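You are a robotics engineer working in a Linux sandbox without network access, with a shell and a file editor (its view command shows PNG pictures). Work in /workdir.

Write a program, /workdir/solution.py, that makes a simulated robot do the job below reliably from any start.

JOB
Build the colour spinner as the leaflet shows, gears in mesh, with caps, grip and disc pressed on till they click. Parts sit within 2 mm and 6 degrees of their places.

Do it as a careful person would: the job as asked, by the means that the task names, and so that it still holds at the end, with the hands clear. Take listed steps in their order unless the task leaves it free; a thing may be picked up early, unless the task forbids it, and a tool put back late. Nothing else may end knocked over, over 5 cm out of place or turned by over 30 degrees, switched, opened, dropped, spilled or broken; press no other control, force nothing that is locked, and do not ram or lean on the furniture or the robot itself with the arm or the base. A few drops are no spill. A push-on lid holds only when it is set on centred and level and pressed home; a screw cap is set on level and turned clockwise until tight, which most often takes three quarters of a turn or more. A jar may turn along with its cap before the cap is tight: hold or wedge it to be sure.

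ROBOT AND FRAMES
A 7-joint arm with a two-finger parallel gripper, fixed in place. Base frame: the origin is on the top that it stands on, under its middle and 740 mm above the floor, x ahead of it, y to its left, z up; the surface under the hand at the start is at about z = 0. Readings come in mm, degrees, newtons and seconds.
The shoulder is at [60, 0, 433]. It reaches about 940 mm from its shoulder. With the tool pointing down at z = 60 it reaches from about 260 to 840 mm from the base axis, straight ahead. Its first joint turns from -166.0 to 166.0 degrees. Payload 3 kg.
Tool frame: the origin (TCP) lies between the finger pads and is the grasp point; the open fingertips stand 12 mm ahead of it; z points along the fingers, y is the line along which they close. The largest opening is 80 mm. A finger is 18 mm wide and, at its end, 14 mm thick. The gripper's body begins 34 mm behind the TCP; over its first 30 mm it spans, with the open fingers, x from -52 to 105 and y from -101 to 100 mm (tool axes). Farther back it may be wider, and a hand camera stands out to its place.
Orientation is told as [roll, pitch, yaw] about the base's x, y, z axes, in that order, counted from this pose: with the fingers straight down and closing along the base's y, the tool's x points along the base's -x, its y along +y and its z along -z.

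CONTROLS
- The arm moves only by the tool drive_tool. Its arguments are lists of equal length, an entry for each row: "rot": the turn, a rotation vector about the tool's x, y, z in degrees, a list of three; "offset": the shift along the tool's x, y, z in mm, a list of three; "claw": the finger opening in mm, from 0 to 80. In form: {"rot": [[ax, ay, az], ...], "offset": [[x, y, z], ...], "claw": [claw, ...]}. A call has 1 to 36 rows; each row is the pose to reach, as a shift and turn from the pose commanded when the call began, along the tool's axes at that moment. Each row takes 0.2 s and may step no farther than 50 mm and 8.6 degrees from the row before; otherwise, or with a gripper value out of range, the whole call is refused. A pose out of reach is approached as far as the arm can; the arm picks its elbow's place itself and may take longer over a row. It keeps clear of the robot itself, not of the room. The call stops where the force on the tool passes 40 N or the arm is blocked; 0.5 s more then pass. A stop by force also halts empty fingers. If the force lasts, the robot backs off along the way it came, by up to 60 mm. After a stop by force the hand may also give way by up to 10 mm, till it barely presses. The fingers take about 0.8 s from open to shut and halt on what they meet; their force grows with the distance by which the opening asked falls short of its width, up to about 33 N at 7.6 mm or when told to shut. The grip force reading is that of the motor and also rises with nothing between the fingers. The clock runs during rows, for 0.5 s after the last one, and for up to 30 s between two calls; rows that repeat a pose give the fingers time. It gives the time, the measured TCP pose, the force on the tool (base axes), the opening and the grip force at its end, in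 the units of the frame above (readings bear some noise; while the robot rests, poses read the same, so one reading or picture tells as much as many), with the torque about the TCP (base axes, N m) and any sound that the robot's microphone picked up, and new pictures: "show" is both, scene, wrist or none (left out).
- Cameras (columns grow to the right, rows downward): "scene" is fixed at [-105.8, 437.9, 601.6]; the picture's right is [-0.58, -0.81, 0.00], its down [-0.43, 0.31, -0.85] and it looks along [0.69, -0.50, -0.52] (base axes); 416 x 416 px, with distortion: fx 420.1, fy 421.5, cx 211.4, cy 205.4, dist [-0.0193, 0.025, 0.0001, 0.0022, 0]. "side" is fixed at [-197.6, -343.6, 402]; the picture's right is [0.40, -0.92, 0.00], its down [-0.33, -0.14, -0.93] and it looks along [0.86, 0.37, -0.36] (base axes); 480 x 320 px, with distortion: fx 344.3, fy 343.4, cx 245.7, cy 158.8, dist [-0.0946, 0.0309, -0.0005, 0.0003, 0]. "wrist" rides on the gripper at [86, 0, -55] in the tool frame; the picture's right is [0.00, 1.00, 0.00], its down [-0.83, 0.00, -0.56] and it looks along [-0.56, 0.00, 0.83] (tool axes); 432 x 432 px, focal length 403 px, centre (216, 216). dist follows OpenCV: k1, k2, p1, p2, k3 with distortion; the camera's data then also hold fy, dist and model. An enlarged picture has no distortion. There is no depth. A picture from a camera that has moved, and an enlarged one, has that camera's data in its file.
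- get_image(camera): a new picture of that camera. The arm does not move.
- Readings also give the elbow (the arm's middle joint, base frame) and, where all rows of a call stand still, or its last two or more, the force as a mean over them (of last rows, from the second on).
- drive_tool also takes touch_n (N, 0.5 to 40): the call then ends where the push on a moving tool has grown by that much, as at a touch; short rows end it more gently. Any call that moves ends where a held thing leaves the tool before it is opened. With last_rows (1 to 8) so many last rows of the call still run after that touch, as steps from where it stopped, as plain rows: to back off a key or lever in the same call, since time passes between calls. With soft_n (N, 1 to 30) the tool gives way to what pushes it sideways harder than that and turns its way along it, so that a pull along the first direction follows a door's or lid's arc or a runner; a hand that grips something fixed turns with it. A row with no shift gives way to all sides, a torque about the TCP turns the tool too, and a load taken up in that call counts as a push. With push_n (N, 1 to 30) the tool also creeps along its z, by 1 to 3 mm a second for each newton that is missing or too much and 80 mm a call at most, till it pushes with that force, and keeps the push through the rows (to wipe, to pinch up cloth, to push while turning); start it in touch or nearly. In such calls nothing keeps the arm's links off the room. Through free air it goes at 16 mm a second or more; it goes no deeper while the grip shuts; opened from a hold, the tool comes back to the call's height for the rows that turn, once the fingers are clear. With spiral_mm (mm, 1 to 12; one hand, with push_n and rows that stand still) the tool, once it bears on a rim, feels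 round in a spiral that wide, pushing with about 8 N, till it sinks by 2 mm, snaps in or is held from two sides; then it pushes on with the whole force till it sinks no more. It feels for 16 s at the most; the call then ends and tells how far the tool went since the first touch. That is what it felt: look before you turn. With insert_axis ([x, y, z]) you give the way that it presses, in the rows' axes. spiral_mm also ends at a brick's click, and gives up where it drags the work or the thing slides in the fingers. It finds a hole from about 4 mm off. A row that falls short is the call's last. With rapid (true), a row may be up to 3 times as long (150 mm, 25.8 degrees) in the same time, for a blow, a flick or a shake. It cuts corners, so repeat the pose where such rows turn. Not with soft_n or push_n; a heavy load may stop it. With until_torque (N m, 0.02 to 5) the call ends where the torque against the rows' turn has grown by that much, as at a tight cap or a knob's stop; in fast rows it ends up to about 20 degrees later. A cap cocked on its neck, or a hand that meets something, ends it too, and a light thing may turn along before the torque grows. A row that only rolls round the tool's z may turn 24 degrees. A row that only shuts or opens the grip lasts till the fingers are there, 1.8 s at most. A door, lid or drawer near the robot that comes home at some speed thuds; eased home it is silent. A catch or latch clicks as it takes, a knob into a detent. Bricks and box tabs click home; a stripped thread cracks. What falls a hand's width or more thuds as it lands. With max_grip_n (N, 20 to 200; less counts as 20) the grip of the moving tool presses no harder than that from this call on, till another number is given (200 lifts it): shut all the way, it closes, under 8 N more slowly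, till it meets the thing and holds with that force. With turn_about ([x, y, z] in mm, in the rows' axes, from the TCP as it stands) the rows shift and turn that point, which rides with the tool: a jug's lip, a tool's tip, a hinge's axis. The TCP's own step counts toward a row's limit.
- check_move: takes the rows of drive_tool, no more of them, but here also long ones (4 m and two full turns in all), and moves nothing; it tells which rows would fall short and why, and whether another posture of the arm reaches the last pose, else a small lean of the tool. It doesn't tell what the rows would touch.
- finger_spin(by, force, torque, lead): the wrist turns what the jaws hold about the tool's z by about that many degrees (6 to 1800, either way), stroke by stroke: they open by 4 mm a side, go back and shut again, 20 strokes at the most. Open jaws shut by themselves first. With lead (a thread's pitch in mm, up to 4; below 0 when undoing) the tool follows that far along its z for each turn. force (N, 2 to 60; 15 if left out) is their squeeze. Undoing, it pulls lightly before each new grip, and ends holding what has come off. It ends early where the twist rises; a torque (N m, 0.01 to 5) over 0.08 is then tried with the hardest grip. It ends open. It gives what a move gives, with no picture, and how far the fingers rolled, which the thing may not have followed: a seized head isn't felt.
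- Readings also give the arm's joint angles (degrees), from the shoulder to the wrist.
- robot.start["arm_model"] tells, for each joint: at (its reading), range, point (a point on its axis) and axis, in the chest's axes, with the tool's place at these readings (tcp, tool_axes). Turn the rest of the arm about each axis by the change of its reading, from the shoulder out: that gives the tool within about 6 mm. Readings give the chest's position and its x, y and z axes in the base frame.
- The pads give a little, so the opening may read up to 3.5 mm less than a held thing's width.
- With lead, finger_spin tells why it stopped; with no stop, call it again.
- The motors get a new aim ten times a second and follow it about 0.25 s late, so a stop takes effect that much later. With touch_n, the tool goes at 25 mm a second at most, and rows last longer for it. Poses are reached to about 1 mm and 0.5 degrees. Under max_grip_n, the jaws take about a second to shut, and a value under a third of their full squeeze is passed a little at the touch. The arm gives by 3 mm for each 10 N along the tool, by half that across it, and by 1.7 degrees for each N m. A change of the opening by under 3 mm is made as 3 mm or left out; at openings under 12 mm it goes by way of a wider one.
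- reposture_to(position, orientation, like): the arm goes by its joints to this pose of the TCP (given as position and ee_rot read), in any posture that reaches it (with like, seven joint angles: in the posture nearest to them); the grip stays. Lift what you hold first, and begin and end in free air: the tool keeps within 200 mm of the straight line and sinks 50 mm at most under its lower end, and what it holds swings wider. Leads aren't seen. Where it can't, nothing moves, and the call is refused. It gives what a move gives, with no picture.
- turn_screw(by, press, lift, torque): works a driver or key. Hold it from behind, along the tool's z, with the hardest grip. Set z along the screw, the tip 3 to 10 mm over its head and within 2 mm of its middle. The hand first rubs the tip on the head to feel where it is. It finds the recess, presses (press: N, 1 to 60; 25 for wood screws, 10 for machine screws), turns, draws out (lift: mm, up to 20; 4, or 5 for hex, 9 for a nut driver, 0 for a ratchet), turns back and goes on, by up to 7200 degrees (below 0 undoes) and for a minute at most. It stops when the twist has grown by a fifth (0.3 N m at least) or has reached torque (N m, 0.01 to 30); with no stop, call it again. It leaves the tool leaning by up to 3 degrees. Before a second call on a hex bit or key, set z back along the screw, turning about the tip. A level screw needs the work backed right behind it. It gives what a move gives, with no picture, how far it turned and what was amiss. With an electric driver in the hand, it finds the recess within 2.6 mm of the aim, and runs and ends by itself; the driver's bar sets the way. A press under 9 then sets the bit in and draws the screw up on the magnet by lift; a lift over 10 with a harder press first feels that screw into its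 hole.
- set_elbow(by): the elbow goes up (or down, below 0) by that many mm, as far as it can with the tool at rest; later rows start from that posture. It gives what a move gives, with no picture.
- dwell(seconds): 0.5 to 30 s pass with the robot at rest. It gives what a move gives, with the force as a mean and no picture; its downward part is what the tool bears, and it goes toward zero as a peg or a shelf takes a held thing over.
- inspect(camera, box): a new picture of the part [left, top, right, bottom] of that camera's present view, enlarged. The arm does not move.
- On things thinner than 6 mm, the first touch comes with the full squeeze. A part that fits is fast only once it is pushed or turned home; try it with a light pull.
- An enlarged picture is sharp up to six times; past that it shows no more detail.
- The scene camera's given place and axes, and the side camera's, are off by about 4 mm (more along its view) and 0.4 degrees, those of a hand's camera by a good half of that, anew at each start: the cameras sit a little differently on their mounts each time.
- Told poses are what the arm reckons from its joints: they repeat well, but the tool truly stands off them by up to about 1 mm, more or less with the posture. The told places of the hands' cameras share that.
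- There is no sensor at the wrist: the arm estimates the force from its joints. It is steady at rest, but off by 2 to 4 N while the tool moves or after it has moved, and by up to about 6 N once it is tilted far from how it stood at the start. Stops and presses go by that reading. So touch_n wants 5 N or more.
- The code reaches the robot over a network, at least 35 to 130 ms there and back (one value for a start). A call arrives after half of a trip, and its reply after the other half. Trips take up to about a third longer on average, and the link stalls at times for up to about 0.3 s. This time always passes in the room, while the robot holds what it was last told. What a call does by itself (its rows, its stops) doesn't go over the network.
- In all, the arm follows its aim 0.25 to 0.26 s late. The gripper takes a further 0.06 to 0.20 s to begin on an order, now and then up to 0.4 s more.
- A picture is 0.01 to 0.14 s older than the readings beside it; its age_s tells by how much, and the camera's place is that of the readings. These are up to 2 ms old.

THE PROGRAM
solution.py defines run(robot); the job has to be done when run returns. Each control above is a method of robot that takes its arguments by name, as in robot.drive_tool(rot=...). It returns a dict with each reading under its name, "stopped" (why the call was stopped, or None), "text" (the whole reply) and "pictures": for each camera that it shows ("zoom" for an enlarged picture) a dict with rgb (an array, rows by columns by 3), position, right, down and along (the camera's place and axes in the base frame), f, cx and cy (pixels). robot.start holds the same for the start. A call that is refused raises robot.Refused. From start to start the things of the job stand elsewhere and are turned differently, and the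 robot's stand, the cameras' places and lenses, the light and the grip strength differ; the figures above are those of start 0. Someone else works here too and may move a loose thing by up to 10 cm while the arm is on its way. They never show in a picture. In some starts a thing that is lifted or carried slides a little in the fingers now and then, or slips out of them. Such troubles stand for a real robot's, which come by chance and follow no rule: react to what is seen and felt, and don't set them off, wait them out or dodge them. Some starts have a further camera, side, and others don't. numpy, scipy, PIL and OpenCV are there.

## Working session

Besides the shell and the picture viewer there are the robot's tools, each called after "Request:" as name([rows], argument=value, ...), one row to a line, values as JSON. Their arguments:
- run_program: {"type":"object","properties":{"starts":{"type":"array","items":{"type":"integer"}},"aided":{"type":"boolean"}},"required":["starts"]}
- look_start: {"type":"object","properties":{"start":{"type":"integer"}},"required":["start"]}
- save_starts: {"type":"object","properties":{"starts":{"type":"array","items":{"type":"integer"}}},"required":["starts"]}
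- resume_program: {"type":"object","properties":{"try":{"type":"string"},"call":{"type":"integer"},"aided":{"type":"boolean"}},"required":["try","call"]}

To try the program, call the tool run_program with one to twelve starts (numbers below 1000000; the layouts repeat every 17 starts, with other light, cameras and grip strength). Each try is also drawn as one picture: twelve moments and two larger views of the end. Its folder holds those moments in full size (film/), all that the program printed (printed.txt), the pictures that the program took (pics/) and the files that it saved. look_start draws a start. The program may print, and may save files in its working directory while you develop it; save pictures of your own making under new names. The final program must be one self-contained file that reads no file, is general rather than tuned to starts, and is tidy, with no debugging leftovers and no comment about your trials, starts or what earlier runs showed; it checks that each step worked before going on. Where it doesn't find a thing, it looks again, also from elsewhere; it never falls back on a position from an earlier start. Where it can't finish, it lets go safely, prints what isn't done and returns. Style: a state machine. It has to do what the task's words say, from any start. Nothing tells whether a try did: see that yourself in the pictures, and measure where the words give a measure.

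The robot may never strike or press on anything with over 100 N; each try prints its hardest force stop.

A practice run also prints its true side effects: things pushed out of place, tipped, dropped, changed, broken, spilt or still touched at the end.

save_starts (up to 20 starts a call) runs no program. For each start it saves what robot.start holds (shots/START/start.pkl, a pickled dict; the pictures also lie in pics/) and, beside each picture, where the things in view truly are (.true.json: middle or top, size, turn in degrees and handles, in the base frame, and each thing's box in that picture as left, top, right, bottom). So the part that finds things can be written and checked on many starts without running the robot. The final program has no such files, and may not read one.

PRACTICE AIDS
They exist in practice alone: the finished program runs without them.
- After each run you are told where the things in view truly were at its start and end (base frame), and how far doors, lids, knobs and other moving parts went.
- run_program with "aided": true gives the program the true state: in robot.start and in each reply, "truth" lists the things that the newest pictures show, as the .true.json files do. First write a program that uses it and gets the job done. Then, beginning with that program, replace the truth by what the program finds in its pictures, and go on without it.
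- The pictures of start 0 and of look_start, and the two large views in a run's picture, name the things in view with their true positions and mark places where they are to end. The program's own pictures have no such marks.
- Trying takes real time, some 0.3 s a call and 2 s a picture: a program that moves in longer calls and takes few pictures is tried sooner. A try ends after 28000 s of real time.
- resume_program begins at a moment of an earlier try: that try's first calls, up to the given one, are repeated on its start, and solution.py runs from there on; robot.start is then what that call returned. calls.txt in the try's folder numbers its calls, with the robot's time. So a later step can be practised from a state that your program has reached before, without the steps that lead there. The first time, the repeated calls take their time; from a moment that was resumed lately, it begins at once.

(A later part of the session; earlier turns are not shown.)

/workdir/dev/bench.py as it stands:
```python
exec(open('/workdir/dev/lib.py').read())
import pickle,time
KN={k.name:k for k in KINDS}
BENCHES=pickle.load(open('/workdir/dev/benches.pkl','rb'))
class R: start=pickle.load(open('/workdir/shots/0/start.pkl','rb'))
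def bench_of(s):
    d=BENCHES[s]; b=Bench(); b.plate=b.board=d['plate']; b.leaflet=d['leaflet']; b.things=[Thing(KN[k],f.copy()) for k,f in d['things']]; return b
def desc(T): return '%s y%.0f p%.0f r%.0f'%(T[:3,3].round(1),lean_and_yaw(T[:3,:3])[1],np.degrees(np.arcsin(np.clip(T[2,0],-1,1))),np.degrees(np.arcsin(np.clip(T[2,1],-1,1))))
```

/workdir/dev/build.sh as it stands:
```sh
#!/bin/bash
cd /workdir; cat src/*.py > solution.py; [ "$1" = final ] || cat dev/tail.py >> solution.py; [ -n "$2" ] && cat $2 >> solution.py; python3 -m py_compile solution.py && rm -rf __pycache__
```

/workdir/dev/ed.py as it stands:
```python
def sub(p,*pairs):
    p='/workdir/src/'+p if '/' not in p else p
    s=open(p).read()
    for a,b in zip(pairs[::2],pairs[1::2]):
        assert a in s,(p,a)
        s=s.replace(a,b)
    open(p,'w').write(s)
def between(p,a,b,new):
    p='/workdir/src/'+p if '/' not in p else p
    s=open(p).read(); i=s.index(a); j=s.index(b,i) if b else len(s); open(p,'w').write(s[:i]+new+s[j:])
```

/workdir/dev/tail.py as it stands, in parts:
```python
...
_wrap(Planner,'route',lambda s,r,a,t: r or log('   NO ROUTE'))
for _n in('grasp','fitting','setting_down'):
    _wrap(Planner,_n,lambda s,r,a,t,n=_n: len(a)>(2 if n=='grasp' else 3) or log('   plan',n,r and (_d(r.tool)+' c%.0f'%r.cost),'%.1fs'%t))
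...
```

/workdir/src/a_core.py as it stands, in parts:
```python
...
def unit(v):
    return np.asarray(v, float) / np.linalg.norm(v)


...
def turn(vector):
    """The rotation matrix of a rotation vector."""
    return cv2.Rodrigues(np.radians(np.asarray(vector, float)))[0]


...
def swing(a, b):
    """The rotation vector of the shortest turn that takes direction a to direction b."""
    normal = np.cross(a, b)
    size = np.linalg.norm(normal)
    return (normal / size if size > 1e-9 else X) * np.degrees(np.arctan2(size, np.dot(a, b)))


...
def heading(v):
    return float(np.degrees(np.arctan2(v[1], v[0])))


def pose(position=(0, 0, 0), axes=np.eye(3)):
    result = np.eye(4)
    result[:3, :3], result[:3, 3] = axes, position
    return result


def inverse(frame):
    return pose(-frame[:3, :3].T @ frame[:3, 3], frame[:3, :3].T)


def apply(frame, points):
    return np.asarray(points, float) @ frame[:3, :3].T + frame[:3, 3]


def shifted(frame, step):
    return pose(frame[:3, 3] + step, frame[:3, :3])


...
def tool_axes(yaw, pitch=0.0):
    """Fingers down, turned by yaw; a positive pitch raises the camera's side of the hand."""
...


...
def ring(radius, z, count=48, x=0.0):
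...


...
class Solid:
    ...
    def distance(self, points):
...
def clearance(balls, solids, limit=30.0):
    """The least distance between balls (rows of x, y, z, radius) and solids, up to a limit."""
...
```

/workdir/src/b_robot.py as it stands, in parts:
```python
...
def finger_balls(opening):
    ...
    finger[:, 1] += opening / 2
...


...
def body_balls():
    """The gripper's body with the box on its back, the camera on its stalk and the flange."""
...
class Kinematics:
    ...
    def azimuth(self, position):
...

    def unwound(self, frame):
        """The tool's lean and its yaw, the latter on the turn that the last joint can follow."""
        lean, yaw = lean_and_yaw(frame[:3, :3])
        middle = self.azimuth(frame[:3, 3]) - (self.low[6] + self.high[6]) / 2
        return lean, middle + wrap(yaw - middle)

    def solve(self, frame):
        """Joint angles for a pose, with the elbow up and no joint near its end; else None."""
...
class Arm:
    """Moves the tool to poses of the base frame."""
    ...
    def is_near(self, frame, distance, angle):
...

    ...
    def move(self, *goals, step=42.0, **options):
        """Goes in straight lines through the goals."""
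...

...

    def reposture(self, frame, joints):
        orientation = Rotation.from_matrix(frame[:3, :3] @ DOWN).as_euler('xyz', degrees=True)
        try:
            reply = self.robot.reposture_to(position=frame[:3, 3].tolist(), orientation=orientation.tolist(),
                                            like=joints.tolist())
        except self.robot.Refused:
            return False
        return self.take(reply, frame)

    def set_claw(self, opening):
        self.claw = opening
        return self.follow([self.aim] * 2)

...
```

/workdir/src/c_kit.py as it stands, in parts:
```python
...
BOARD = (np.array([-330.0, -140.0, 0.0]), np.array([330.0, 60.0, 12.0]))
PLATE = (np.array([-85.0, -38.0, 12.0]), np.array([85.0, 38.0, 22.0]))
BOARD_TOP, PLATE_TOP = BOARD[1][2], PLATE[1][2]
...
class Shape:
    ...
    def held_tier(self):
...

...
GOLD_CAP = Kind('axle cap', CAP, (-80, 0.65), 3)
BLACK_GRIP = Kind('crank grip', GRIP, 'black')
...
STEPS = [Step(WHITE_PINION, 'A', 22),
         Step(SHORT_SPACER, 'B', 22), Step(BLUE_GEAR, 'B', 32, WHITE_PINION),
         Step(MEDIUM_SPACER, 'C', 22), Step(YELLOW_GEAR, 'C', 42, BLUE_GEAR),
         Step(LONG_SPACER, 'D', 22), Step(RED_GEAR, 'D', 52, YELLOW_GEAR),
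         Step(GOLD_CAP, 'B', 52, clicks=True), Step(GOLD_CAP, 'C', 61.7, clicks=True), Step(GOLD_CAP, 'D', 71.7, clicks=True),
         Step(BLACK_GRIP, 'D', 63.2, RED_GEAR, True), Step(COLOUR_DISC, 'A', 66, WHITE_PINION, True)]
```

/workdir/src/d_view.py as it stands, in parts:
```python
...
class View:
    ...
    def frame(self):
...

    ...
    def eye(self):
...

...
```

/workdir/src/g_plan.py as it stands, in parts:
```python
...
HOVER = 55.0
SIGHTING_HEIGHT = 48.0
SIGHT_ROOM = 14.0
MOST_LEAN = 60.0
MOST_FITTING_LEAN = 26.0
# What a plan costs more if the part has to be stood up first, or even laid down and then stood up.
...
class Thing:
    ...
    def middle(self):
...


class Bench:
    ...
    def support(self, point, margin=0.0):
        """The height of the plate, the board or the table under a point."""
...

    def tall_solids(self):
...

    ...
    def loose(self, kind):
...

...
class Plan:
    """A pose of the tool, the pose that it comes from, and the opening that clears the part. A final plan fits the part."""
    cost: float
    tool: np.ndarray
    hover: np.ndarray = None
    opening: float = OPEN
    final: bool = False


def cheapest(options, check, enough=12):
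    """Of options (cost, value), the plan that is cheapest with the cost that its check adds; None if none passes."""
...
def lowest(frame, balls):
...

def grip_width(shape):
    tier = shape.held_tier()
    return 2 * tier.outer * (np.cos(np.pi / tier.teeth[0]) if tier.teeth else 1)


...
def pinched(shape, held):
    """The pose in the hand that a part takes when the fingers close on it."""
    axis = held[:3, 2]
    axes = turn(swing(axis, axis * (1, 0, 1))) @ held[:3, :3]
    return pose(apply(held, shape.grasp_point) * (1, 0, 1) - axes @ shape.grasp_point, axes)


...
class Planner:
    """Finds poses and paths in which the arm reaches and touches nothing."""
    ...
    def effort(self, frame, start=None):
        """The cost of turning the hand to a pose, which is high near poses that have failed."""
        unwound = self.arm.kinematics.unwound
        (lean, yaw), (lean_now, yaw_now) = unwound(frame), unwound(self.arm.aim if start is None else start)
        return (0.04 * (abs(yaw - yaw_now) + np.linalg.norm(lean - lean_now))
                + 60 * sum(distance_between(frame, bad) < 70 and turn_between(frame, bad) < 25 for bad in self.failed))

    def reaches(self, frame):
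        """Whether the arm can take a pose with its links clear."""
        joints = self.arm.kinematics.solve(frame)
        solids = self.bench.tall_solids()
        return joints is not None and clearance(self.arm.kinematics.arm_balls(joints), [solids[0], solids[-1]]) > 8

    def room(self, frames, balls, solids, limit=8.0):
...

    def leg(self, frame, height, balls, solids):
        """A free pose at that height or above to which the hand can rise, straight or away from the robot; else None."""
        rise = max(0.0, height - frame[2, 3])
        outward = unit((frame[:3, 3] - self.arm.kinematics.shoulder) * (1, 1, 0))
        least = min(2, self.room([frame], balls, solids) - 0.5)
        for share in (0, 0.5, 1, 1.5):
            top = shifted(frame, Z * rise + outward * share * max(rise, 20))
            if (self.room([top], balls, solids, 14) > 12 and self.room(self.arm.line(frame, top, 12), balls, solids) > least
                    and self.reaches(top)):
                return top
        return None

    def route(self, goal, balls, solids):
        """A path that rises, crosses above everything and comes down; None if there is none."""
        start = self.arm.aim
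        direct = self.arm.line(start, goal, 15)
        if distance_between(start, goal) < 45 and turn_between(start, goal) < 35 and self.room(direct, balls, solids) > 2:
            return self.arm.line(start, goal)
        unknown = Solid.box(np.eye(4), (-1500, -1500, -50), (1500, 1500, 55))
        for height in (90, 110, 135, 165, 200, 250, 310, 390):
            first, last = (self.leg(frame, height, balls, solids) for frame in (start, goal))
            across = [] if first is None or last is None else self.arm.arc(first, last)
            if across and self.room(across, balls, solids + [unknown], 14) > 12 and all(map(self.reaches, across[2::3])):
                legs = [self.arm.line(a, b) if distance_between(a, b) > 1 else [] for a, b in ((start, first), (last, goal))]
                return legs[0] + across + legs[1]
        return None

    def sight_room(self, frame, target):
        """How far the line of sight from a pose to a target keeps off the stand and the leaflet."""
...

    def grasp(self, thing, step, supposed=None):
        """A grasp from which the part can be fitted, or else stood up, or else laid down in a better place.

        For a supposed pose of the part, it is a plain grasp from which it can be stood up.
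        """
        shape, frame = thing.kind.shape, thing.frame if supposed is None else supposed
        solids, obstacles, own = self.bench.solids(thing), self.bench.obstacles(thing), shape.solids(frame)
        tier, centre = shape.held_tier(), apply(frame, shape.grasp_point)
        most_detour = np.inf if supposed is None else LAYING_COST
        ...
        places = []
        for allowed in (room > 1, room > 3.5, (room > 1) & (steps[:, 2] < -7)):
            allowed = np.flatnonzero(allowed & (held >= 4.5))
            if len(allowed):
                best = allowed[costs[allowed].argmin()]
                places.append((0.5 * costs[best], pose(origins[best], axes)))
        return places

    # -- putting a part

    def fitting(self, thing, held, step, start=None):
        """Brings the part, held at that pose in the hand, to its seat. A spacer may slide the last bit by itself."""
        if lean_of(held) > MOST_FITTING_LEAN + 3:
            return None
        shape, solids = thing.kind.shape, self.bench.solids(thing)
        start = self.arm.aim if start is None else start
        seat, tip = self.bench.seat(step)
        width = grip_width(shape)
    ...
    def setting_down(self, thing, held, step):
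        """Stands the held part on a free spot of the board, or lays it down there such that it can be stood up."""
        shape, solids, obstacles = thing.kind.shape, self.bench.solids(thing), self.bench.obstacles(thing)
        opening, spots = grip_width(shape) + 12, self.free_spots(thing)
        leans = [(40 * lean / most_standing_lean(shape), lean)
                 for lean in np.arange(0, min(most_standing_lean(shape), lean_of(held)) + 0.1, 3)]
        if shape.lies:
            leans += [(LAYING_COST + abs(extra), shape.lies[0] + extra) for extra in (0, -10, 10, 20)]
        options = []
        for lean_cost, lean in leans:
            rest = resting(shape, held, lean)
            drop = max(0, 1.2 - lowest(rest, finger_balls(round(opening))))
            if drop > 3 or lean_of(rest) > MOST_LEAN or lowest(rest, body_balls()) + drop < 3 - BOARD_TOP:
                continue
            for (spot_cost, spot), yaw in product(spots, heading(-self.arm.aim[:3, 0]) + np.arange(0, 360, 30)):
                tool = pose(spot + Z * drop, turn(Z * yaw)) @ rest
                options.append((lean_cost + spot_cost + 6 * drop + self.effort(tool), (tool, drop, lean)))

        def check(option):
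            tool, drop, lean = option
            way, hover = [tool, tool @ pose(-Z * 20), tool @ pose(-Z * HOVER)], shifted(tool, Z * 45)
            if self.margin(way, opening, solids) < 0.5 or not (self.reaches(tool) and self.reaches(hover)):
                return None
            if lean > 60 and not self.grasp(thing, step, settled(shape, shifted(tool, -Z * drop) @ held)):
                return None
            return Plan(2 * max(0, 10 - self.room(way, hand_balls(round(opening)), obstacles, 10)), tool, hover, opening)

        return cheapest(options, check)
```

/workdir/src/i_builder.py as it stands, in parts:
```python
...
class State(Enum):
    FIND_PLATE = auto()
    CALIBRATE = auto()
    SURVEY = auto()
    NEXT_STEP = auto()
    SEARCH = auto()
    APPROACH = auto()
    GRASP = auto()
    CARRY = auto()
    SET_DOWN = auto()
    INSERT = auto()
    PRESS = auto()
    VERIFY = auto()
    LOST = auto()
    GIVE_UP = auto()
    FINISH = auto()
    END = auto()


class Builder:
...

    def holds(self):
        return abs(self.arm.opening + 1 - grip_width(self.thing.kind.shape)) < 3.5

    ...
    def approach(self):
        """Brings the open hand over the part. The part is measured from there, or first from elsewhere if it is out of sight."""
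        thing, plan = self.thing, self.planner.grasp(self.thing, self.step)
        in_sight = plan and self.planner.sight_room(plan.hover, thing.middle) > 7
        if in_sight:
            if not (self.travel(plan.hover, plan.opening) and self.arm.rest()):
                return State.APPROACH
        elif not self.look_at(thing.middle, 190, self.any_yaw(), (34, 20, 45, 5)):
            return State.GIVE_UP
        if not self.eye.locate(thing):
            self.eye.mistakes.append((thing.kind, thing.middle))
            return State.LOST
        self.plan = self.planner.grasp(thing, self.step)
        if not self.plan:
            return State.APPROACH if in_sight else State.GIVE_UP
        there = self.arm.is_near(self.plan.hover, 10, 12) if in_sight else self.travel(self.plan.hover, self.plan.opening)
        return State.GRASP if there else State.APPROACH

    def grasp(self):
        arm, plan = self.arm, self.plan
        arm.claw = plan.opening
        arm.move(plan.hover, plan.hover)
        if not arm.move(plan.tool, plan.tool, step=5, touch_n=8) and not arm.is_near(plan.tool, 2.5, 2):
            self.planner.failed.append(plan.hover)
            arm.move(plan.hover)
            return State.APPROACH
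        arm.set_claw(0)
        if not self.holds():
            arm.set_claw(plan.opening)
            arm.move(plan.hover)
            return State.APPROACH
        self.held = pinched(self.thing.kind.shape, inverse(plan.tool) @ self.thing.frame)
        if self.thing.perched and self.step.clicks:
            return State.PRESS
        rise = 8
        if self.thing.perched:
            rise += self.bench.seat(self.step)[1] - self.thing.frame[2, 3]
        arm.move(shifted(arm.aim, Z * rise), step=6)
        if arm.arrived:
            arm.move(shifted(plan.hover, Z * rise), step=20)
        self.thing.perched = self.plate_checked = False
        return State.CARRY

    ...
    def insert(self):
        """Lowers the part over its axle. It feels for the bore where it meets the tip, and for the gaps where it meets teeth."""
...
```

```bash
cd /workdir; cat > /tmp/e.py <<'EOF'
import sys; sys.path.insert(0,'dev')
from ed import *
sub('c_kit.py',"PLATE = (np","# Parts are not pushed beyond these bounds, which keep them off the table's edges.\nSAFE_GROUND = (np.array([-320.0, -170.0]), np.array([320.0, 130.0]))\nPLATE = (np")
sub('g_plan.py',"SIGHT_ROOM = 14.0\n","SIGHT_ROOM = 14.0\nNUDGE = 36.0\n",
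'''    """A pose of the tool, the pose that it comes from, and the opening that clears the part. A final plan fits the part."""
''','''    """A pose of the tool, the pose that it comes from, and the opening that clears the part.

    A final plan fits the part. One with a stroke pushes it.
    """
''',"    final: bool = False\n","    final: bool = False\n    stroke: np.ndarray = None\n",
'''def grip_width(shape):
    tier = shape.held_tier()
''','''def by_its_ends(held):
    return abs(held[1, 2]) > 0.7


def grip_width(shape, held=np.eye(4)):
    tier = shape.held_tier()
    if by_its_ends(held):
        return shape.height
''','''    axes = turn(swing(axis, axis * (1, 0, 1))) @ held[:3, :3]
    return pose(apply(held, shape.grasp_point) * (1, 0, 1) - axes @ shape.grasp_point, axes)
''','''    point, kept = (shape.middle, Y) if by_its_ends(held) else (shape.grasp_point, X + Z)
    axes = turn(swing(axis, axis * kept)) @ held[:3, :3]
    return pose(apply(held, point) * (1, 0, 1) - axes @ point, axes)
''',"opening, spots = grip_width(shape) + 12,","opening, spots = grip_width(shape, held) + 12,",
'''    def grasp(self, thing''','''    def taking(self, thing, step):
        return self.grasp(thing, step) or self.end_grasp(thing) or self.nudge(thing)

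    def grasp(self, thing''',
'''    # -- putting a part
''','''    def end_grasp(self, thing):
        """A grasp by the ends of a lying part, which serves to lay it down elsewhere."""
        shape, solids = thing.kind.shape, self.bench.solids(thing)
        if len(shape.tiers) > 1 or abs(thing.frame[2, 2]) > 0.3:
            return None
        opening, level = round(shape.height + 10), lowest(thing.frame, shape.balls)

        def check(tool):
            hover = tool @ pose(-Z * HOVER)
            margin = self.margin([tool, tool @ pose(-Z * 20), shifted(tool, Z * 8), hover], opening, solids)
            return Plan(-3 * margin + 8, tool, hover, opening) if margin > 0.8 and self.reaches(tool) and self.reaches(hover) else None

        options = []
        for side, pitch, shift in product((90, -90), range(-40, 41, 10), (0, -3, 3, -5, 5)):
            tool = pose(thing.middle, tool_axes(heading(thing.frame[:3, 2]) + side, pitch)) @ pose(X * shift)
            tool = tool @ pose(Z * (level + 2.5 - lowest(tool, finger_balls(opening))) / tool[2, 2])
            options.append((abs(shift) + 0.3 * abs(pitch) + self.effort(tool), tool))
        return cheapest(options, check)

    def nudge(self, thing):
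        """A push with the shut fingers that moves a part, which they can't get round, to where there is more room."""
        bench, shape, fingers = self.bench, thing.kind.shape, finger_balls(0)
        solids, own, level = bench.solids(thing), shape.solids(thing.frame), lowest(thing.frame, shape.balls)

        def check(option):
            way, tool = option
            behind = (shifted(tool, -way * back) for back in range(8, 80, 2))
            tool = next(frame for frame in behind if self.room([frame, frame @ pose(-Z * 12)], fingers, own) > 2)
            stroke, hover = way * (NUDGE + 2), tool @ pose(-Z * HOVER)
            frames = [shifted(frame, stroke * share) for frame in (tool, tool @ pose(-Z * 20), hover) for share in (0, 0.5, 1)]
            margin = self.margin(frames, 0, solids)
            if margin < 1.2 or not all(map(self.reaches, (tool, hover, shifted(tool, stroke)))):
                return None
            return Plan(10 * max(0, 2.5 - margin) + 10 - self.room(frames, body_balls(), solids, 10), tool, hover, 0, stroke=stroke)

        options = []
        for way in ring(1, 0, 24):
            end, frames = thing.middle + way * NUDGE, [shifted(thing.frame, way * NUDGE * share + 2 * Z) for share in (0.3, 0.6, 1)]
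            place = apply(inverse(bench.board), end)[:2]
            safe = (place > SAFE_GROUND[0]).all() and (place < SAFE_GROUND[1]).all() and bench.support(end, -8) > level - 5
            if not safe or self.room(frames, shape.balls, solids) < 0.5:
                continue
            crowding = (sum(max(0, 35 - solid.distance(end)) for solid in solids if solid.top > level + 5)
                        + sum(max(0, 130 - solid.distance(end + 70 * Z)) for solid in bench.tall_solids()))
            for yaw, pitch, aside in product(range(0, 360, 30), (0, 20, 40, -20, -35), (0, -6, 6, -12, 12)):
                tool = pose(thing.middle + np.cross(Z, way) * aside, tool_axes(yaw, pitch)) @ pose(-Z * 8)
                tool = shifted(tool, Z * (level + 2.5 - lowest(tool, fingers)))
                options.append((crowding + 1.5 * abs(aside) + 0.2 * abs(pitch) + self.effort(tool), (way, tool)))
        return cheapest(options, check)

    # -- putting a part
''')
sub('i_builder.py',"    GRASP = auto()\n","    NUDGE = auto()\n    GRASP = auto()\n",
"self.thing, self.planner.grasp(self.thing, self.step)","self.thing, self.planner.taking(self.thing, self.step)",
"self.plan = self.planner.grasp(thing, self.step)","self.plan = self.planner.taking(thing, self.step)",
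"        return State.GRASP if there else State.APPROACH\n","""        if not there:
            return State.APPROACH
        return State.GRASP if self.plan.stroke is None else State.NUDGE

    def nudge(self):
        \"\"\"Pushes the part to where it can be taken.\"\"\"
        arm, plan = self.arm, self.plan
        if self.reach_in():
            arm.move(shifted(plan.tool, plan.stroke), step=2, touch_n=8)
            self.thing.frame = shifted(self.thing.frame, (arm.at - plan.tool)[:3, 3] * (1, 1, 0))
            arm.move(shifted(arm.aim, -3 * unit(plan.stroke)))
            arm.move(arm.aim @ pose(-Z * HOVER), step=20)
        return State.APPROACH
""","""        arm.claw = plan.opening
        arm.move(plan.hover, plan.hover)
        if not arm.move(plan.tool, plan.tool, step=5, touch_n=8) and not arm.is_near(plan.tool, 2.5, 2):
            self.planner.failed.append(plan.hover)
            arm.move(plan.hover)
            return State.APPROACH
        arm.set_claw(0)
        if not self.holds():
            arm.set_claw(plan.opening)
            arm.move(plan.hover)
            return State.APPROACH
        self.held = pinched(self.thing.kind.shape, inverse(plan.tool) @ self.thing.frame)
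""","""        if not self.reach_in():
            return State.APPROACH
        arm.set_claw(0)
        self.held = pinched(self.thing.kind.shape, inverse(plan.tool) @ self.thing.frame)
        if not self.holds():
            self.held = None
            arm.set_claw(plan.opening)
            arm.move(plan.hover)
            return State.APPROACH
""","grip_width(self.thing.kind.shape))","grip_width(self.thing.kind.shape, self.held))",
"    def holds(self):",'''    def reach_in(self):
        """Goes gently from over the part to the planned pose; backs out if something is in the way."""
        arm, plan = self.arm, self.plan
        arm.claw = plan.opening
        arm.move(plan.hover, plan.hover)
        if arm.move(plan.tool, plan.tool, step=5, touch_n=8) or arm.is_near(plan.tool, 2.5, 2):
            return True
        self.planner.failed.append(plan.hover)
        arm.move(plan.hover)
        return False

    def holds(self):''')
sub('dev/tail.py',"('grasp','fitting','setting_down')","('grasp','fitting','setting_down','end_grasp','nudge')")
sub('dev/an.py',"SH={","SH={'NUDGE':'N',")
EOF
python3 /tmp/e.py; cat > /tmp/t.py <<'EOF'
exec(open('dev/bench.py').read())
for s,kind in ((21,GOLD_CAP),(33,BLACK_GRIP)):
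    b=bench_of(s); th=min(b.loose(kind),key=lambda t:t.middle[0])
    if s==21: th.frame=shifted(th.frame,(b.plate@[258.5,-148.7,7,1])[:3]-th.middle)
    arm=Arm(R); pl=Planner(arm,b); st=[x for x in STEPS if x.kind is GOLD_CAP][0]
    for f in (lambda:pl.grasp(th,st),lambda:pl.end_grasp(th),lambda:pl.nudge(th)):
        t=time.time(); p=f(); print(s,p and (desc(p.tool),round(p.cost),p.stroke,pl.sight_room(p.hover,th.middle)),'%.1fs'%(time.time()-t))
        if p and p.stroke is None:
            held=pinched(kind.shape,inverse(p.tool)@th.frame); q=pl.setting_down(th,held,st); print('   held',apply(held,kind.shape.middle),q and (desc(q.tool),q.cost))
        if p and p.stroke is not None:
            th.frame=shifted(th.frame,p.stroke); q=pl.grasp(th,st); print('   then',q and (desc(q.tool),q.cost))
EOF
python3 /tmp/t.py
```

```text
21 None 1.1s
21 None 0.1s
21 ('[ 75.6 228.   16.9] y90 p40 r0', 148, array([26.87, 26.87,  0.  ]), 14.0) 2.0s
   then None
33 None 6.2s
33 ('[533.9 337.9  15.3] y-55 p0 r0', 5, None, 14.0) 0.0s
   held [3.   0.   7.23] ('[568.8 431.2  27. ] y0 p0 r0', np.float64(215.37747413056303))
33 ('[554.8 363.   15.3] y-30 p0 r0', 20, array([-26.87, -26.87,   0.  ]), 14.0) 2.4s
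   then None
```

```bash
cd /workdir; cat > /tmp/e.py <<'EOF'
import sys; sys.path.insert(0,'dev')
from ed import *
sub('b_robot.py','''    def unwound(self, frame):''','''    def easiest_yaw(self, frame):
        return self.azimuth(frame[:3, 3]) - (self.low[6] + self.high[6]) / 2

    def unwound(self, frame):''','''        middle = self.azimuth(frame[:3, 3]) - (self.low[6] + self.high[6]) / 2
        return lean, middle''','''        middle = self.easiest_yaw(frame)
        return lean, middle''')
between('b_robot.py',"    def reposture(self","    def set_claw","")
sub('g_plan.py','''which is high near poses that have failed."""''','''which is high near the wrist's stops and near poses that have failed."""''',
'''np.linalg.norm(lean - lean_now))
''','''np.linalg.norm(lean - lean_now))
                + 0.4 * max(0, abs(yaw - self.arm.kinematics.easiest_yaw(frame)) - 135)
''','''    def reaches(self, frame):
        """Whether the arm can take a pose with its links clear."""
        joints = self.arm.kinematics.solve(frame)
        solids = self.bench.tall_solids()
        return joints is not None and clearance(''','''    def reaches(self, frame, easily=True):
        """Whether the arm takes a pose with its links clear. Unless that has to be easy, one at the edge of its reach passes."""
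        joints = self.arm.kinematics.solve(frame)
        solids = self.bench.tall_solids()
        return not easily if joints is None else clearance(''',
"def leg(self, frame, height, balls, solids):","def leg(self, frame, height, balls, solids, easily):","and self.reaches(top)):","and self.reaches(top, easily)):",
"        for height in (90, 110, 135, 165, 200, 250, 310, 390):","        for easily, height in product((True, False), (90, 110, 135, 165, 200, 250, 310, 390)):",
"self.leg(frame, height, balls, solids) for","self.leg(frame, height, balls, solids, easily) for",
"            if across and self.room(across, balls, solids + [unknown], 14) > 12 and all(map(self.reaches, across[2::3])):",
"            if (across and self.room(across, balls, solids + [unknown], 14) > 12\n                    and all(self.reaches(frame, easily) for frame in across[2::3])):")
EOF
python3 /tmp/e.py; dev/build.sh
```

```text
(no output)
```

Request:
run_program(starts=[4,8,9,10,11,13,14,16], aided=true)

```text
start 4: the program ran to its end; ended at 466 s after 355 calls; force stops 0; side effects: none; picture: runs/016_start4/film.png
truly, at the start (base frame, mm): gear plate middle [390.0, 308.0, 46.0], turned -135.0 degrees; tall pinion middle [307.0, 368.0, 38.0], turned 89.0 degrees; short spacer middle [479.0, 442.0, 17.0], turned 138.0 degrees; medium spacer middle [217.0, 193.0, 22.0], turned -38.0 degrees; long spacer middle [458.0, 549.0, 27.0], turned -92.0 degrees; double gear middle [542.0, 497.0, 22.0], turned -107.0 degrees; double gear middle [212.0, 118.0, 22.0], turned -135.0 degrees; crank gear middle [287.0, 144.0, 25.0], turned 36.0 degrees; axle cap middle [492.0, 567.0, 19.0], turned 69.0 degrees; axle cap middle [513.0, 401.0, 19.0], turned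 50.0 degrees; axle cap middle [101.0, 231.0, 7.0], turned -135.0 degrees; crank grip middle [544.0, 309.0, 8.0], turned 162.0 degrees; colour disc middle [399.0, 455.0, 18.0], turned -135.0 degrees; colour spinner leaflet middle [599.0, 108.0, 133.0], turned -138.0 degrees; gear project board middle [362.0, 336.0, 10.0], turned -135.0 degrees
truly, at the end (base frame, mm): gear plate middle [389.0, 306.0, 46.0], turned -135.0 degrees; tall pinion middle [426.0, 343.0, 48.0], turned 94.0 degrees; short spacer middle [401.0, 318.0, 27.0], turned -174.0 degrees; medium spacer middle [377.0, 294.0, 32.0], turned -49.0 degrees; long spacer middle [352.0, 270.0, 37.0], turned -32.0 degrees; double gear middle [401.0, 319.0, 42.0], turned -84.0 degrees; double gear middle [377.0, 294.0, 52.0], turned -109.0 degrees; crank gear middle [352.0, 270.0, 65.0], turned -134.0 degrees; axle cap middle [377.0, 294.0, 68.0], turned 69.0 degrees; axle cap middle [401.0, 318.0, 58.0], turned 44.0 degrees; axle cap middle [123.0, 250.0, 7.0], turned -135.0 degrees; crank grip middle [544.0, 309.0, 8.0], turned 162.0 degrees; colour disc middle [400.0, 455.0, 18.0], turned -135.0 degrees; gear project board middle [362.0, 336.0, 10.0], turned -135.0 degrees
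Not done: axle cap on axle D; crank grip on the crank gear; colour disc on the tall pinion

start 8: the program ran to its end; ended at 552 s after 442 calls; force stops 0; side effects: none; picture: runs/016_start8/film.png
truly, at the start (base frame, mm): gear plate middle [495.0, -60.0, 46.0], turned -180.0 degrees; tall pinion middle [624.0, -62.0, 38.0], turned 74.0 degrees; short spacer middle [770.0, 113.0, 5.0], turned -19.0 degrees; medium spacer middle [305.0, 7.0, 22.0], turned 81.0 degrees; long spacer middle [679.0, 108.0, 15.0], turned 14.0 degrees; double gear middle [728.0, -36.0, 22.0], turned -105.0 degrees; double gear middle [235.0, -70.0, 22.0], turned -180.0 degrees; crank gear middle [301.0, -157.0, 13.0], turned 162.0 degrees; axle cap middle [774.0, 54.0, 19.0], turned 104.0 degrees; axle cap middle [444.0, 37.0, 19.0], turned -30.0 degrees; axle cap middle [229.0, -136.0, 7.0], turned 106.0 degrees; crank grip middle [633.0, -150.0, 8.0], turned -31.0 degrees; colour disc middle [605.0, 38.0, 18.0], turned -180.0 degrees; colour spinner leaflet middle [506.0, -351.0, 133.0], turned 169.0 degrees; gear project board middle [495.0, -20.0, 10.0], turned -180.0 degrees; mug middle [135.0, -565.0, 48.0], turned -130.0 degrees
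truly, at the end (base frame, mm): gear plate middle [494.0, -60.0, 46.0], turned -180.0 degrees; tall pinion middle [546.0, -60.0, 48.0], turned 73.0 degrees; medium spacer middle [477.0, -60.0, 32.0], turned 147.0 degrees; long spacer middle [442.0, -60.0, 37.0], turned 74.0 degrees; double gear middle [511.0, -60.0, 42.0], turned -76.0 degrees; double gear middle [477.0, -60.0, 52.0], turned -178.0 degrees; crank gear middle [442.0, -60.0, 65.0], turned 179.0 degrees; axle cap middle [442.0, -60.0, 78.0], turned 146.0 degrees; axle cap middle [511.0, -60.0, 58.0], turned -5.0 degrees; axle cap middle [477.0, -60.0, 68.0], turned 136.0 degrees; crank grip middle [424.0, -59.0, 75.0], turned 6.0 degrees; colour disc middle [546.0, -60.0, 72.0], turned 179.0 degrees; gear project board middle [495.0, -20.0, 10.0], turned -180.0 degrees; colour spinner leaflet middle [506.0, -351.0, 133.0], turned 169.0 degrees
The colour spinner is built.

start 9: the program ran to its end; ended at 503 s after 419 calls; force stops 0; side effects: none; picture: runs/016_start9/film.png
truly, at the start (base frame, mm): gear plate middle [392.0, 308.0, 46.0], turned -135.0 degrees; tall pinion middle [522.0, 369.0, 38.0], turned -77.0 degrees; short spacer middle [380.0, 526.0, 5.0], turned 40.0 degrees; medium spacer middle [207.0, 244.0, 22.0], turned -140.0 degrees; long spacer middle [532.0, 533.0, 27.0], turned 175.0 degrees; double gear middle [563.0, 458.0, 22.0], turned 77.0 degrees; double gear middle [216.0, 117.0, 22.0], turned -135.0 degrees; crank gear middle [320.0, 87.0, 13.0], turned -134.0 degrees; axle cap middle [462.0, 619.0, 7.0], turned 65.0 degrees; axle cap middle [340.0, 428.0, 19.0], turned -43.0 degrees; axle cap middle [231.0, 62.0, 19.0], turned 159.0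 degrees; crank grip middle [229.0, 307.0, 20.0], turned -69.0 degrees; colour disc middle [401.0, 455.0, 18.0], turned -135.0 degrees; gear project board middle [364.0, 336.0, 10.0], turned -135.0 degrees; colour spinner leaflet middle [639.0, 191.0, 133.0], turned -131.0 degrees
truly, at the end (base frame, mm): gear plate middle [392.0, 306.0, 46.0], turned -135.0 degrees; tall pinion middle [428.0, 343.0, 48.0], turned -106.0 degrees; short spacer middle [404.0, 319.0, 27.0], turned 119.0 degrees; medium spacer middle [380.0, 294.0, 32.0], turned -80.0 degrees; long spacer middle [355.0, 270.0, 37.0], turned -125.0 degrees; double gear middle [404.0, 319.0, 42.0], turned 96.0 degrees; double gear middle [379.0, 294.0, 52.0], turned -129.0 degrees; crank gear middle [356.0, 270.0, 65.0], turned -134.0 degrees; axle cap middle [355.0, 270.0, 78.0], turned 101.0 degrees; axle cap middle [404.0, 319.0, 58.0], turned -18.0 degrees; axle cap middle [380.0, 294.0, 68.0], turned -165.0 degrees; crank grip middle [343.0, 257.0, 75.0], turned -124.0 degrees; colour disc middle [428.0, 343.0, 72.0], turned -135.0 degrees; gear project board middle [364.0, 336.0, 10.0], turned -135.0 degrees; colour spinner leaflet middle [639.0, 191.0, 133.0], turned -131.0 degrees
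The colour spinner is built.

start 10: the program ran to its end; ended at 614 s after 481 calls; force stops 0; side effects: none; picture: runs/016_start10/film.png
truly, at the start (base frame, mm): gear plate middle [495.0, -110.0, 46.0], turned -180.0 degrees; tall pinion middle [628.0, -235.0, 11.0], turned 177.0 degrees; short spacer middle [690.0, 8.0, 17.0], turned -167.0 degrees; medium spacer middle [273.0, -20.0, 22.0], turned -166.0 degrees; long spacer middle [767.0, -10.0, 27.0], turned 44.0 degrees; double gear middle [755.0, -120.0, 22.0], turned -180.0 degrees; double gear middle [235.0, -120.0, 22.0], turned -180.0 degrees; crank gear middle [253.0, -206.0, 13.0], turned -112.0 degrees; axle cap middle [702.0, -54.0, 19.0], turned 56.0 degrees; axle cap middle [653.0, -109.0, 19.0], turned -139.0 degrees; axle cap middle [244.0, 56.0, 7.0], turned 29.0 degrees; crank grip middle [489.0, 13.0, 20.0], turned 132.0 degrees; colour disc middle [605.0, -12.0, 18.0], turned -180.0 degrees; gear project board middle [495.0, -70.0, 10.0], turned -180.0 degrees
truly, at the end (base frame, mm): gear plate middle [494.0, -109.0, 46.0], turned -180.0 degrees; tall pinion middle [546.0, -109.0, 48.0], turned 177.0 degrees; short spacer middle [511.0, -109.0, 27.0], turned -89.0 degrees; medium spacer middle [477.0, -109.0, 32.0], turned 158.0 degrees; long spacer middle [442.0, -109.0, 37.0], turned 116.0 degrees; double gear middle [511.0, -109.0, 42.0], turned -166.0 degrees; double gear middle [477.0, -109.0, 52.0], turned -153.0 degrees; crank gear middle [442.0, -109.0, 65.0], turned -178.0 degrees; axle cap middle [477.0, -109.0, 68.0], turned 74.0 degrees; axle cap middle [511.0, -109.0, 58.0], turned -114.0 degrees; axle cap middle [442.0, -109.0,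 78.0], turned 59.0 degrees; crank grip middle [424.0, -110.0, 75.0], turned -2.0 degrees; colour disc middle [546.0, -109.0, 72.0], turned 180.0 degrees; gear project board middle [495.0, -70.0, 10.0], turned -180.0 degrees; colour spinner leaflet middle [559.0, -403.0, 133.0], turned 163.0 degrees
The colour spinner is built.

start 11: the program ran to its end; ended at 618 s after 481 calls; force stops 1, the hardest at 40 N; side effects: none; picture: runs/016_start11/film.png
truly, at the start (base frame, mm): gear plate middle [343.0, -357.0, 46.0], turned 135.0 degrees; tall pinion middle [333.0, -223.0, 38.0], turned -35.0 degrees; short spacer middle [578.0, -428.0, 17.0], turned -18.0 degrees; medium spacer middle [247.0, -214.0, 22.0], turned 6.0 degrees; long spacer middle [491.0, -467.0, 27.0], turned 51.0 degrees; double gear middle [577.0, -543.0, 22.0], turned 136.0 degrees; double gear middle [152.0, -180.0, 22.0], turned 135.0 degrees; crank gear middle [161.0, -271.0, 22.0], turned 49.0 degrees; axle cap middle [652.0, -457.0, 7.0], turned 53.0 degrees; axle cap middle [259.0, -256.0, 19.0], turned -152.0 degrees; axle cap middle [192.0, -104.0, 19.0], turned -171.0 degrees; crank grip middle [374.0, -255.0, 19.0], turned -69.0 degrees; colour disc middle [490.0, -366.0, 18.0], turned 135.0 degrees; gear project board middle [371.0, -329.0, 10.0], turned 135.0 degrees; colour spinner leaflet middle [240.0, -619.0, 133.0], turned 147.0 degrees
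truly, at the end (base frame, mm): gear plate middle [342.0, -356.0, 46.0], turned 135.0 degrees; tall pinion middle [378.0, -393.0, 48.0], turned -89.0 degrees; short spacer middle [354.0, -368.0, 27.0], turned 49.0 degrees; medium spacer middle [329.0, -344.0, 32.0], turned 36.0 degrees; long spacer middle [305.0, -319.0, 37.0], turned 124.0 degrees; double gear middle [354.0, -368.0, 42.0], turned -174.0 degrees; double gear middle [330.0, -344.0, 52.0], turned 126.0 degrees; crank gear middle [305.0, -319.0, 65.0], turned 141.0 degrees; axle cap middle [305.0, -319.0, 78.0], turned 131.0 degrees; axle cap middle [354.0, -368.0, 58.0], turned -153.0 degrees; axle cap middle [329.0, -344.0, 68.0], turned -171.0 degrees; crank grip middle [291.0, -308.0, 75.0], turned -89.0 degrees; colour disc middle [378.0, -393.0, 72.0], turned 135.0 degrees; gear project board middle [371.0, -329.0, 10.0], turned 135.0 degrees; colour spinner leaflet middle [240.0, -619.0, 133.0], turned 147.0 degrees
The colour spinner is built.

start 13: the program ran to its end; ended at 598 s after 464 calls; force stops 0; side effects: none; picture: runs/016_start13/film.png
truly, at the start (base frame, mm): gear plate middle [495.0, -60.0, 46.0], turned -180.0 degrees; tall pinion middle [634.0, -142.0, 26.0], turned -138.0 degrees; short spacer middle [751.0, 36.0, 17.0], turned 87.0 degrees; medium spacer middle [300.0, 35.0, 22.0], turned -180.0 degrees; long spacer middle [699.0, 79.0, 27.0], turned 100.0 degrees; double gear middle [787.0, -24.0, 22.0], turned 18.0 degrees; double gear middle [235.0, -70.0, 22.0], turned -180.0 degrees; crank gear middle [333.0, -27.0, 25.0], turned -19.0 degrees; axle cap middle [715.0, 9.0, 19.0], turned -103.0 degrees; axle cap middle [368.0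, -83.0, 19.0], turned -95.0 degrees; axle cap middle [230.0, 9.0, 19.0], turned -33.0 degrees; crank grip middle [364.0, -139.0, 7.0], turned -78.0 degrees; colour disc middle [605.0, 38.0, 18.0], turned -180.0 degrees
truly, at the end (base frame, mm): gear plate middle [494.0, -60.0, 46.0], turned 180.0 degrees; tall pinion middle [545.0, -60.0, 48.0], turned -138.0 degrees; short spacer middle [511.0, -60.0, 27.0], turned 105.0 degrees; medium spacer middle [476.0, -60.0, 32.0], turned -113.0 degrees; long spacer middle [442.0, -60.0, 37.0], turned 172.0 degrees; double gear middle [511.0, -60.0, 42.0], turned 29.0 degrees; double gear middle [476.0, -60.0, 52.0], turned -176.0 degrees; crank gear middle [442.0, -60.0, 65.0], turned 179.0 degrees; axle cap middle [476.0, -60.0, 68.0], turned -73.0 degrees; axle cap middle [511.0, -60.0, 58.0], turned -95.0 degrees; axle cap middle [442.0, -60.0, 78.0], turned -25.0 degrees; crank grip middle [424.0, -59.0, 75.0], turned 94.0 degrees; colour disc middle [545.0, -60.0, 72.0], turned 180.0 degrees; gear project board middle [495.0, -20.0, 10.0], turned -180.0 degrees; colour spinner leaflet middle [526.0, -307.0, 133.0], turned -179.0 degrees
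The colour spinner is built.

start 14: the program ran to its end; ended at 647 s after 488 calls; force stops 1, the hardest at 40 N; side effects: none; picture: runs/016_start14/film.png
truly, at the start (base frame, mm): gear plate middle [308.0, -393.0, 46.0], turned 135.0 degrees; tall pinion middle [338.0, -600.0, 11.0], turned 106.0 degrees; short spacer middle [612.0, -463.0, 5.0], turned 113.0 degrees; medium spacer middle [203.0, -237.0, 22.0], turned 55.0 degrees; long spacer middle [518.0, -388.0, 15.0], turned 101.0 degrees; double gear middle [471.0, -560.0, 22.0], turned 61.0 degrees; double gear middle [117.0, -216.0, 22.0], turned 135.0 degrees; crank gear middle [87.0, -323.0, 13.0], turned 54.0 degrees; axle cap middle [575.0, -423.0, 7.0], turned -98.0 degrees; axle cap middle [233.0, -272.0, 19.0], turned -62.0 degrees; axle cap middle [173.0, -175.0, 19.0], turned -117.0 degrees; crank grip middle [374.0, -279.0, 20.0], turned -152.0 degrees; colour disc middle [455.0, -401.0, 18.0], turned 135.0 degrees; colour spinner leaflet middle [143.0, -612.0, 133.0], turned 134.0 degrees; mug middle [-304.0, -495.0, 48.0], turned -175.0 degrees; orange t-shirt middle [-204.0, -274.0, 32.0], its own corners (two of the hem, then the upper outer ends) [[-152.0, -215.0, 1.0], [-196.0, -272.0, 1.0], [-309.0, -239.0, 1.0], [-111.0, -289.0, 1.0]], the middle of its top edge [-279.0, -317.0, 5.0], 20% lying open
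truly, at the end (base frame, mm): gear plate middle [305.0, -392.0, 46.0], turned 134.0 degrees; tall pinion middle [341.0, -429.0, 48.0], turned 124.0 degrees; short spacer middle [317.0, -404.0, 27.0], turned 178.0 degrees; medium spacer middle [293.0, -380.0, 32.0], turned 109.0 degrees; long spacer middle [269.0, -355.0, 37.0], turned 178.0 degrees; double gear middle [317.0, -405.0, 42.0], turned 95.0 degrees; double gear middle [293.0, -380.0, 52.0], turned 132.0 degrees; crank gear middle [269.0, -355.0, 65.0], turned 137.0 degrees; axle cap middle [269.0, -355.0, 78.0], turned -57.0 degrees; axle cap middle [317.0, -405.0, 58.0], turned -39.0 degrees; axle cap middle [293.0, -380.0, 68.0], turned -106.0 degrees; crank grip middle [256.0, -343.0, 75.0], turned -60.0 degrees; colour disc middle [341.0, -429.0, 72.0], turned 136.0 degrees; gear project board middle [336.0, -365.0, 10.0], turned 135.0 degrees; colour spinner leaflet middle [143.0, -612.0, 133.0], turned 134.0 degrees
The colour spinner is built.

start 16: the program ran to its end; ended at 366 s after 299 calls; force stops 0; side effects: none; picture: runs/016_start16/film.png
truly, at the start (base frame, mm): gear plate middle [392.0, 308.0, 46.0], turned -135.0 degrees; tall pinion middle [286.0, 365.0, 38.0], turned 141.0 degrees; short spacer middle [454.0, 532.0, 17.0], turned -118.0 degrees; medium spacer middle [319.0, 122.0, 10.0], turned -69.0 degrees; long spacer middle [499.0, 442.0, 27.0], turned 131.0 degrees; double gear middle [547.0, 515.0, 22.0], turned 50.0 degrees; double gear middle [216.0, 117.0, 22.0], turned -135.0 degrees; crank gear middle [291.0, 62.0, 13.0], turned 55.0 degrees; axle cap middle [433.0, 584.0, 7.0], turned 58.0 degrees; axle cap middle [447.0, 186.0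, 7.0], turned 86.0 degrees; axle cap middle [65.0, 225.0, 7.0], turned -129.0 degrees; crank grip middle [532.0, 340.0, 8.0], turned 35.0 degrees; colour disc middle [401.0, 455.0, 18.0], turned -135.0 degrees; gear project board middle [364.0, 336.0, 10.0], turned -135.0 degrees; colour spinner leaflet middle [543.0, 52.0, 133.0], turned -139.0 degrees
truly, at the end (base frame, mm): gear plate middle [393.0, 308.0, 46.0], turned -135.0 degrees; tall pinion middle [430.0, 344.0, 48.0], turned 150.0 degrees; short spacer middle [405.0, 320.0, 27.0], turned -112.0 degrees; medium spacer middle [380.0, 295.0, 32.0], turned 22.0 degrees; long spacer middle [356.0, 271.0, 37.0], turned -156.0 degrees; double gear middle [405.0, 320.0, 42.0], turned 58.0 degrees; double gear middle [381.0, 295.0, 52.0], turned -108.0 degrees; crank gear middle [356.0, 271.0, 65.0], turned -134.0 degrees; axle cap middle [433.0, 584.0, 7.0], turned 58.0 degrees; axle cap middle [447.0, 186.0, 7.0], turned 86.0 degrees; axle cap middle [65.0, 225.0, 7.0], turned -129.0 degrees; crank grip middle [532.0, 340.0, 8.0], turned 35.0 degrees; colour disc middle [401.0, 455.0, 18.0], turned -135.0 degrees; gear project board middle [364.0, 336.0, 10.0], turned -135.0 degrees; colour spinner leaflet middle [543.0, 52.0, 133.0], turned -139.0 degrees
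Not done: crank gear on axle D; axle cap on axle B; axle cap on axle C; axle cap on axle D; crank grip on the crank gear; colour disc on the tall pinion
```

```bash
cd /workdir; dev/an.py 16
```

```text
016_start8 #442 t552 cpu73 fku_....a...:::agcDagcD::F
016_start4 #355 t466 cpu104 fkuS_.......::aNaa!F
    axle capD| plan grasp None 1.2s
    axle capD| plan grasp None 1.2s
    axle capD| plan grasp None 1.8s
    axle capD| plan grasp None 2.6s
    axle capD| plan grasp None 2.6s
    axle capD| plan grasp None 1.5s
016_start10 #481 t614 cpu81 ku_agcDagcDa.......:::agcDagccD::F
    tall pinionA| v13 held tall pinion q0.39 none truth-fit [0.7 5.4 0.6] 0.3s
    tall pinionA| v15 held tall pinion q0.51 moved [-1.4 0.4 -0.2] turned [0.1 5.4 0.3] truth-fit [ 0.3 3.2 -2.3] 0.3s
016_start13 #464 t598 cpu100 fku_....a...::agccD:agcDagcD::F
    crank gripr| plan grasp None 3.4s
    crank gripr| plan grasp None 3.3s
016_start14 #488 t647 cpu81 fku_agcDaagcD.......:::agcccD::F
    crank gripr| v59 held crank grip q0.77 moved [ 0.5 -0.5 -0.8] turned [ 0.5 -5.9 -0.3] truth-fit [ 0.1 2.3 -1. ] 0.2s
    crank gripr| v60 held crank grip q0.82 moved [-0.9 -0.4 1.3] turned [-0.3 6.2 0.2] truth-fit [ 0. 1.5 -0.9] 0.2s
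    colour discn| #473 {push_n: 10, spiral_mm: 4} t632 [339.8, -430.7, 82.1] F [0.4, -0.9, -0.1] op 51.2 the tool went since the first touch: [-3.9, 0.6, -4.8] | stops 
    colour discn| plate moved 0.48 2.23 -0.74deg
016_start16 #299 t366 cpu83 kuS_.......!F
    crank gearD| CHECK 262 would fall short: row 5, 11, 12, 13, 14, 15, 16, 17, 18, 19, 20, 21 (row 5: joint 7 at its end (1 is at the shoulder); short by 2.0 mm and 8
    crank gearD| TRAVEL FAILED [347.3 331.4 142. ] y-25 p-8 r0 at [355.1 256.8 129.9] y-95 p14 r-0 [22.3, 21.9, 26.1, 149.3, 82.0, -0.3, 58.7]
    crank gearD| CHECK 264 would fall short: row 22, 23, 24, 25, 26, 27, 28, 29, 30, 31, 32, 33, 34, 35, 36 (row 22: joint 5, 7 at its end (1 is at the shoulder); shor
    crank gearD| TRAVEL FAILED [344.9 303.1 142. ] y15 p-8 r0 at [355.1 256.8 129.8] y-95 p14 r-0 [22.4, 21.9, 26.1, 149.3, 82.0, -0.3, 58.7]
    crank gearD| CHECK 266 would fall short: row 5, 11, 12, 13, 14, 15, 16, 17, 18, 19, 20, 21, 22, 23 (row 5: joint 7 at its end (1 is at the shoulder); short by 4.0 
    crank gearD| TRAVEL FAILED [375.5 334.4 147.6] y-65 p2 r0 at [355.1 256.8 129.8] y-95 p14 r-0 [22.4, 21.9, 26.1, 149.3, 82.0, -0.3, 58.7]
    crank gearD| CHECK 268 would fall short: row 7, 9, 10, 11, 12, 13 (row 7: joint 7 at its end (1 is at the shoulder); short by 15.0 mm and 4.0 degrees; another post
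    crank gearD| TRAVEL FAILED [355.9 289.9 357.6] y-155 p34 r0 at [355.1 256.8 129.8] y-95 p14 r-0 [22.4, 21.9, 26.1, 149.3, 82.0, -0.3, 58.7]
    crank gearD| CHECK 270 would fall short: row 7, 8, 9, 10, 11, 12, 13, 14, 15, 16, 17 (row 7: joint 7 at its end (1 is at the shoulder); short by 3.0 mm and 1.0 deg
    crank gearD| TRAVEL FAILED [352.2 310.3 357.6] y175 p34 r0 at [355.1 256.8 129.8] y-95 p14 r-0 [22.4, 21.9, 26.1, 149.3, 82.0, -0.3, 58.7]
    crank gearD| CHECK 272 would fall short: row 7, 8, 9, 10, 11, 12, 13, 14, 15, 16, 17, 18, 19, 20, 21, 22 (row 7: the arm would meet the robots body; short by 7.0 m
    crank gearD| TRAVEL FAILED [359.3 329.8 357.6] y145 p34 r0 at [355.1 256.8 129.8] y-95 p14 r-0 [22.4, 21.9, 26.1, 149.3, 82.0, -0.3, 58.7]
    crank gearD| CHECK 274 would fall short: row 5, 6, 7, 8, 9, 10, 11, 12, 13, 14, 15, 16, 17, 18, 19, 20 (row 5: joint 7 at its end (1 is at the shoulder); short by 
    crank gearD| TRAVEL FAILED [386.2 313.8 149.9] y-5 p14 r0 at [355.1 256.8 129.8] y-95 p14 r-0 [22.4, 21.9, 26.1, 149.3, 82.0, -0.3, 58.7]
    +22 more
016_start11 #481 t618 cpu91 ku_......aLS_.a:agccD::agccDagccD::F
    crank gripr| #438 {push_n: 30.0, spiral_mm: 2} t571 [291.9, -307.7, 85.4] F [-2.7, -0.1, 8.7] op 14.2 the tool went since the first touch: [-0.7, -0.4, -0.3]
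016_start9 #419 t503 cpu65 ku_.......:::agccD::F
```

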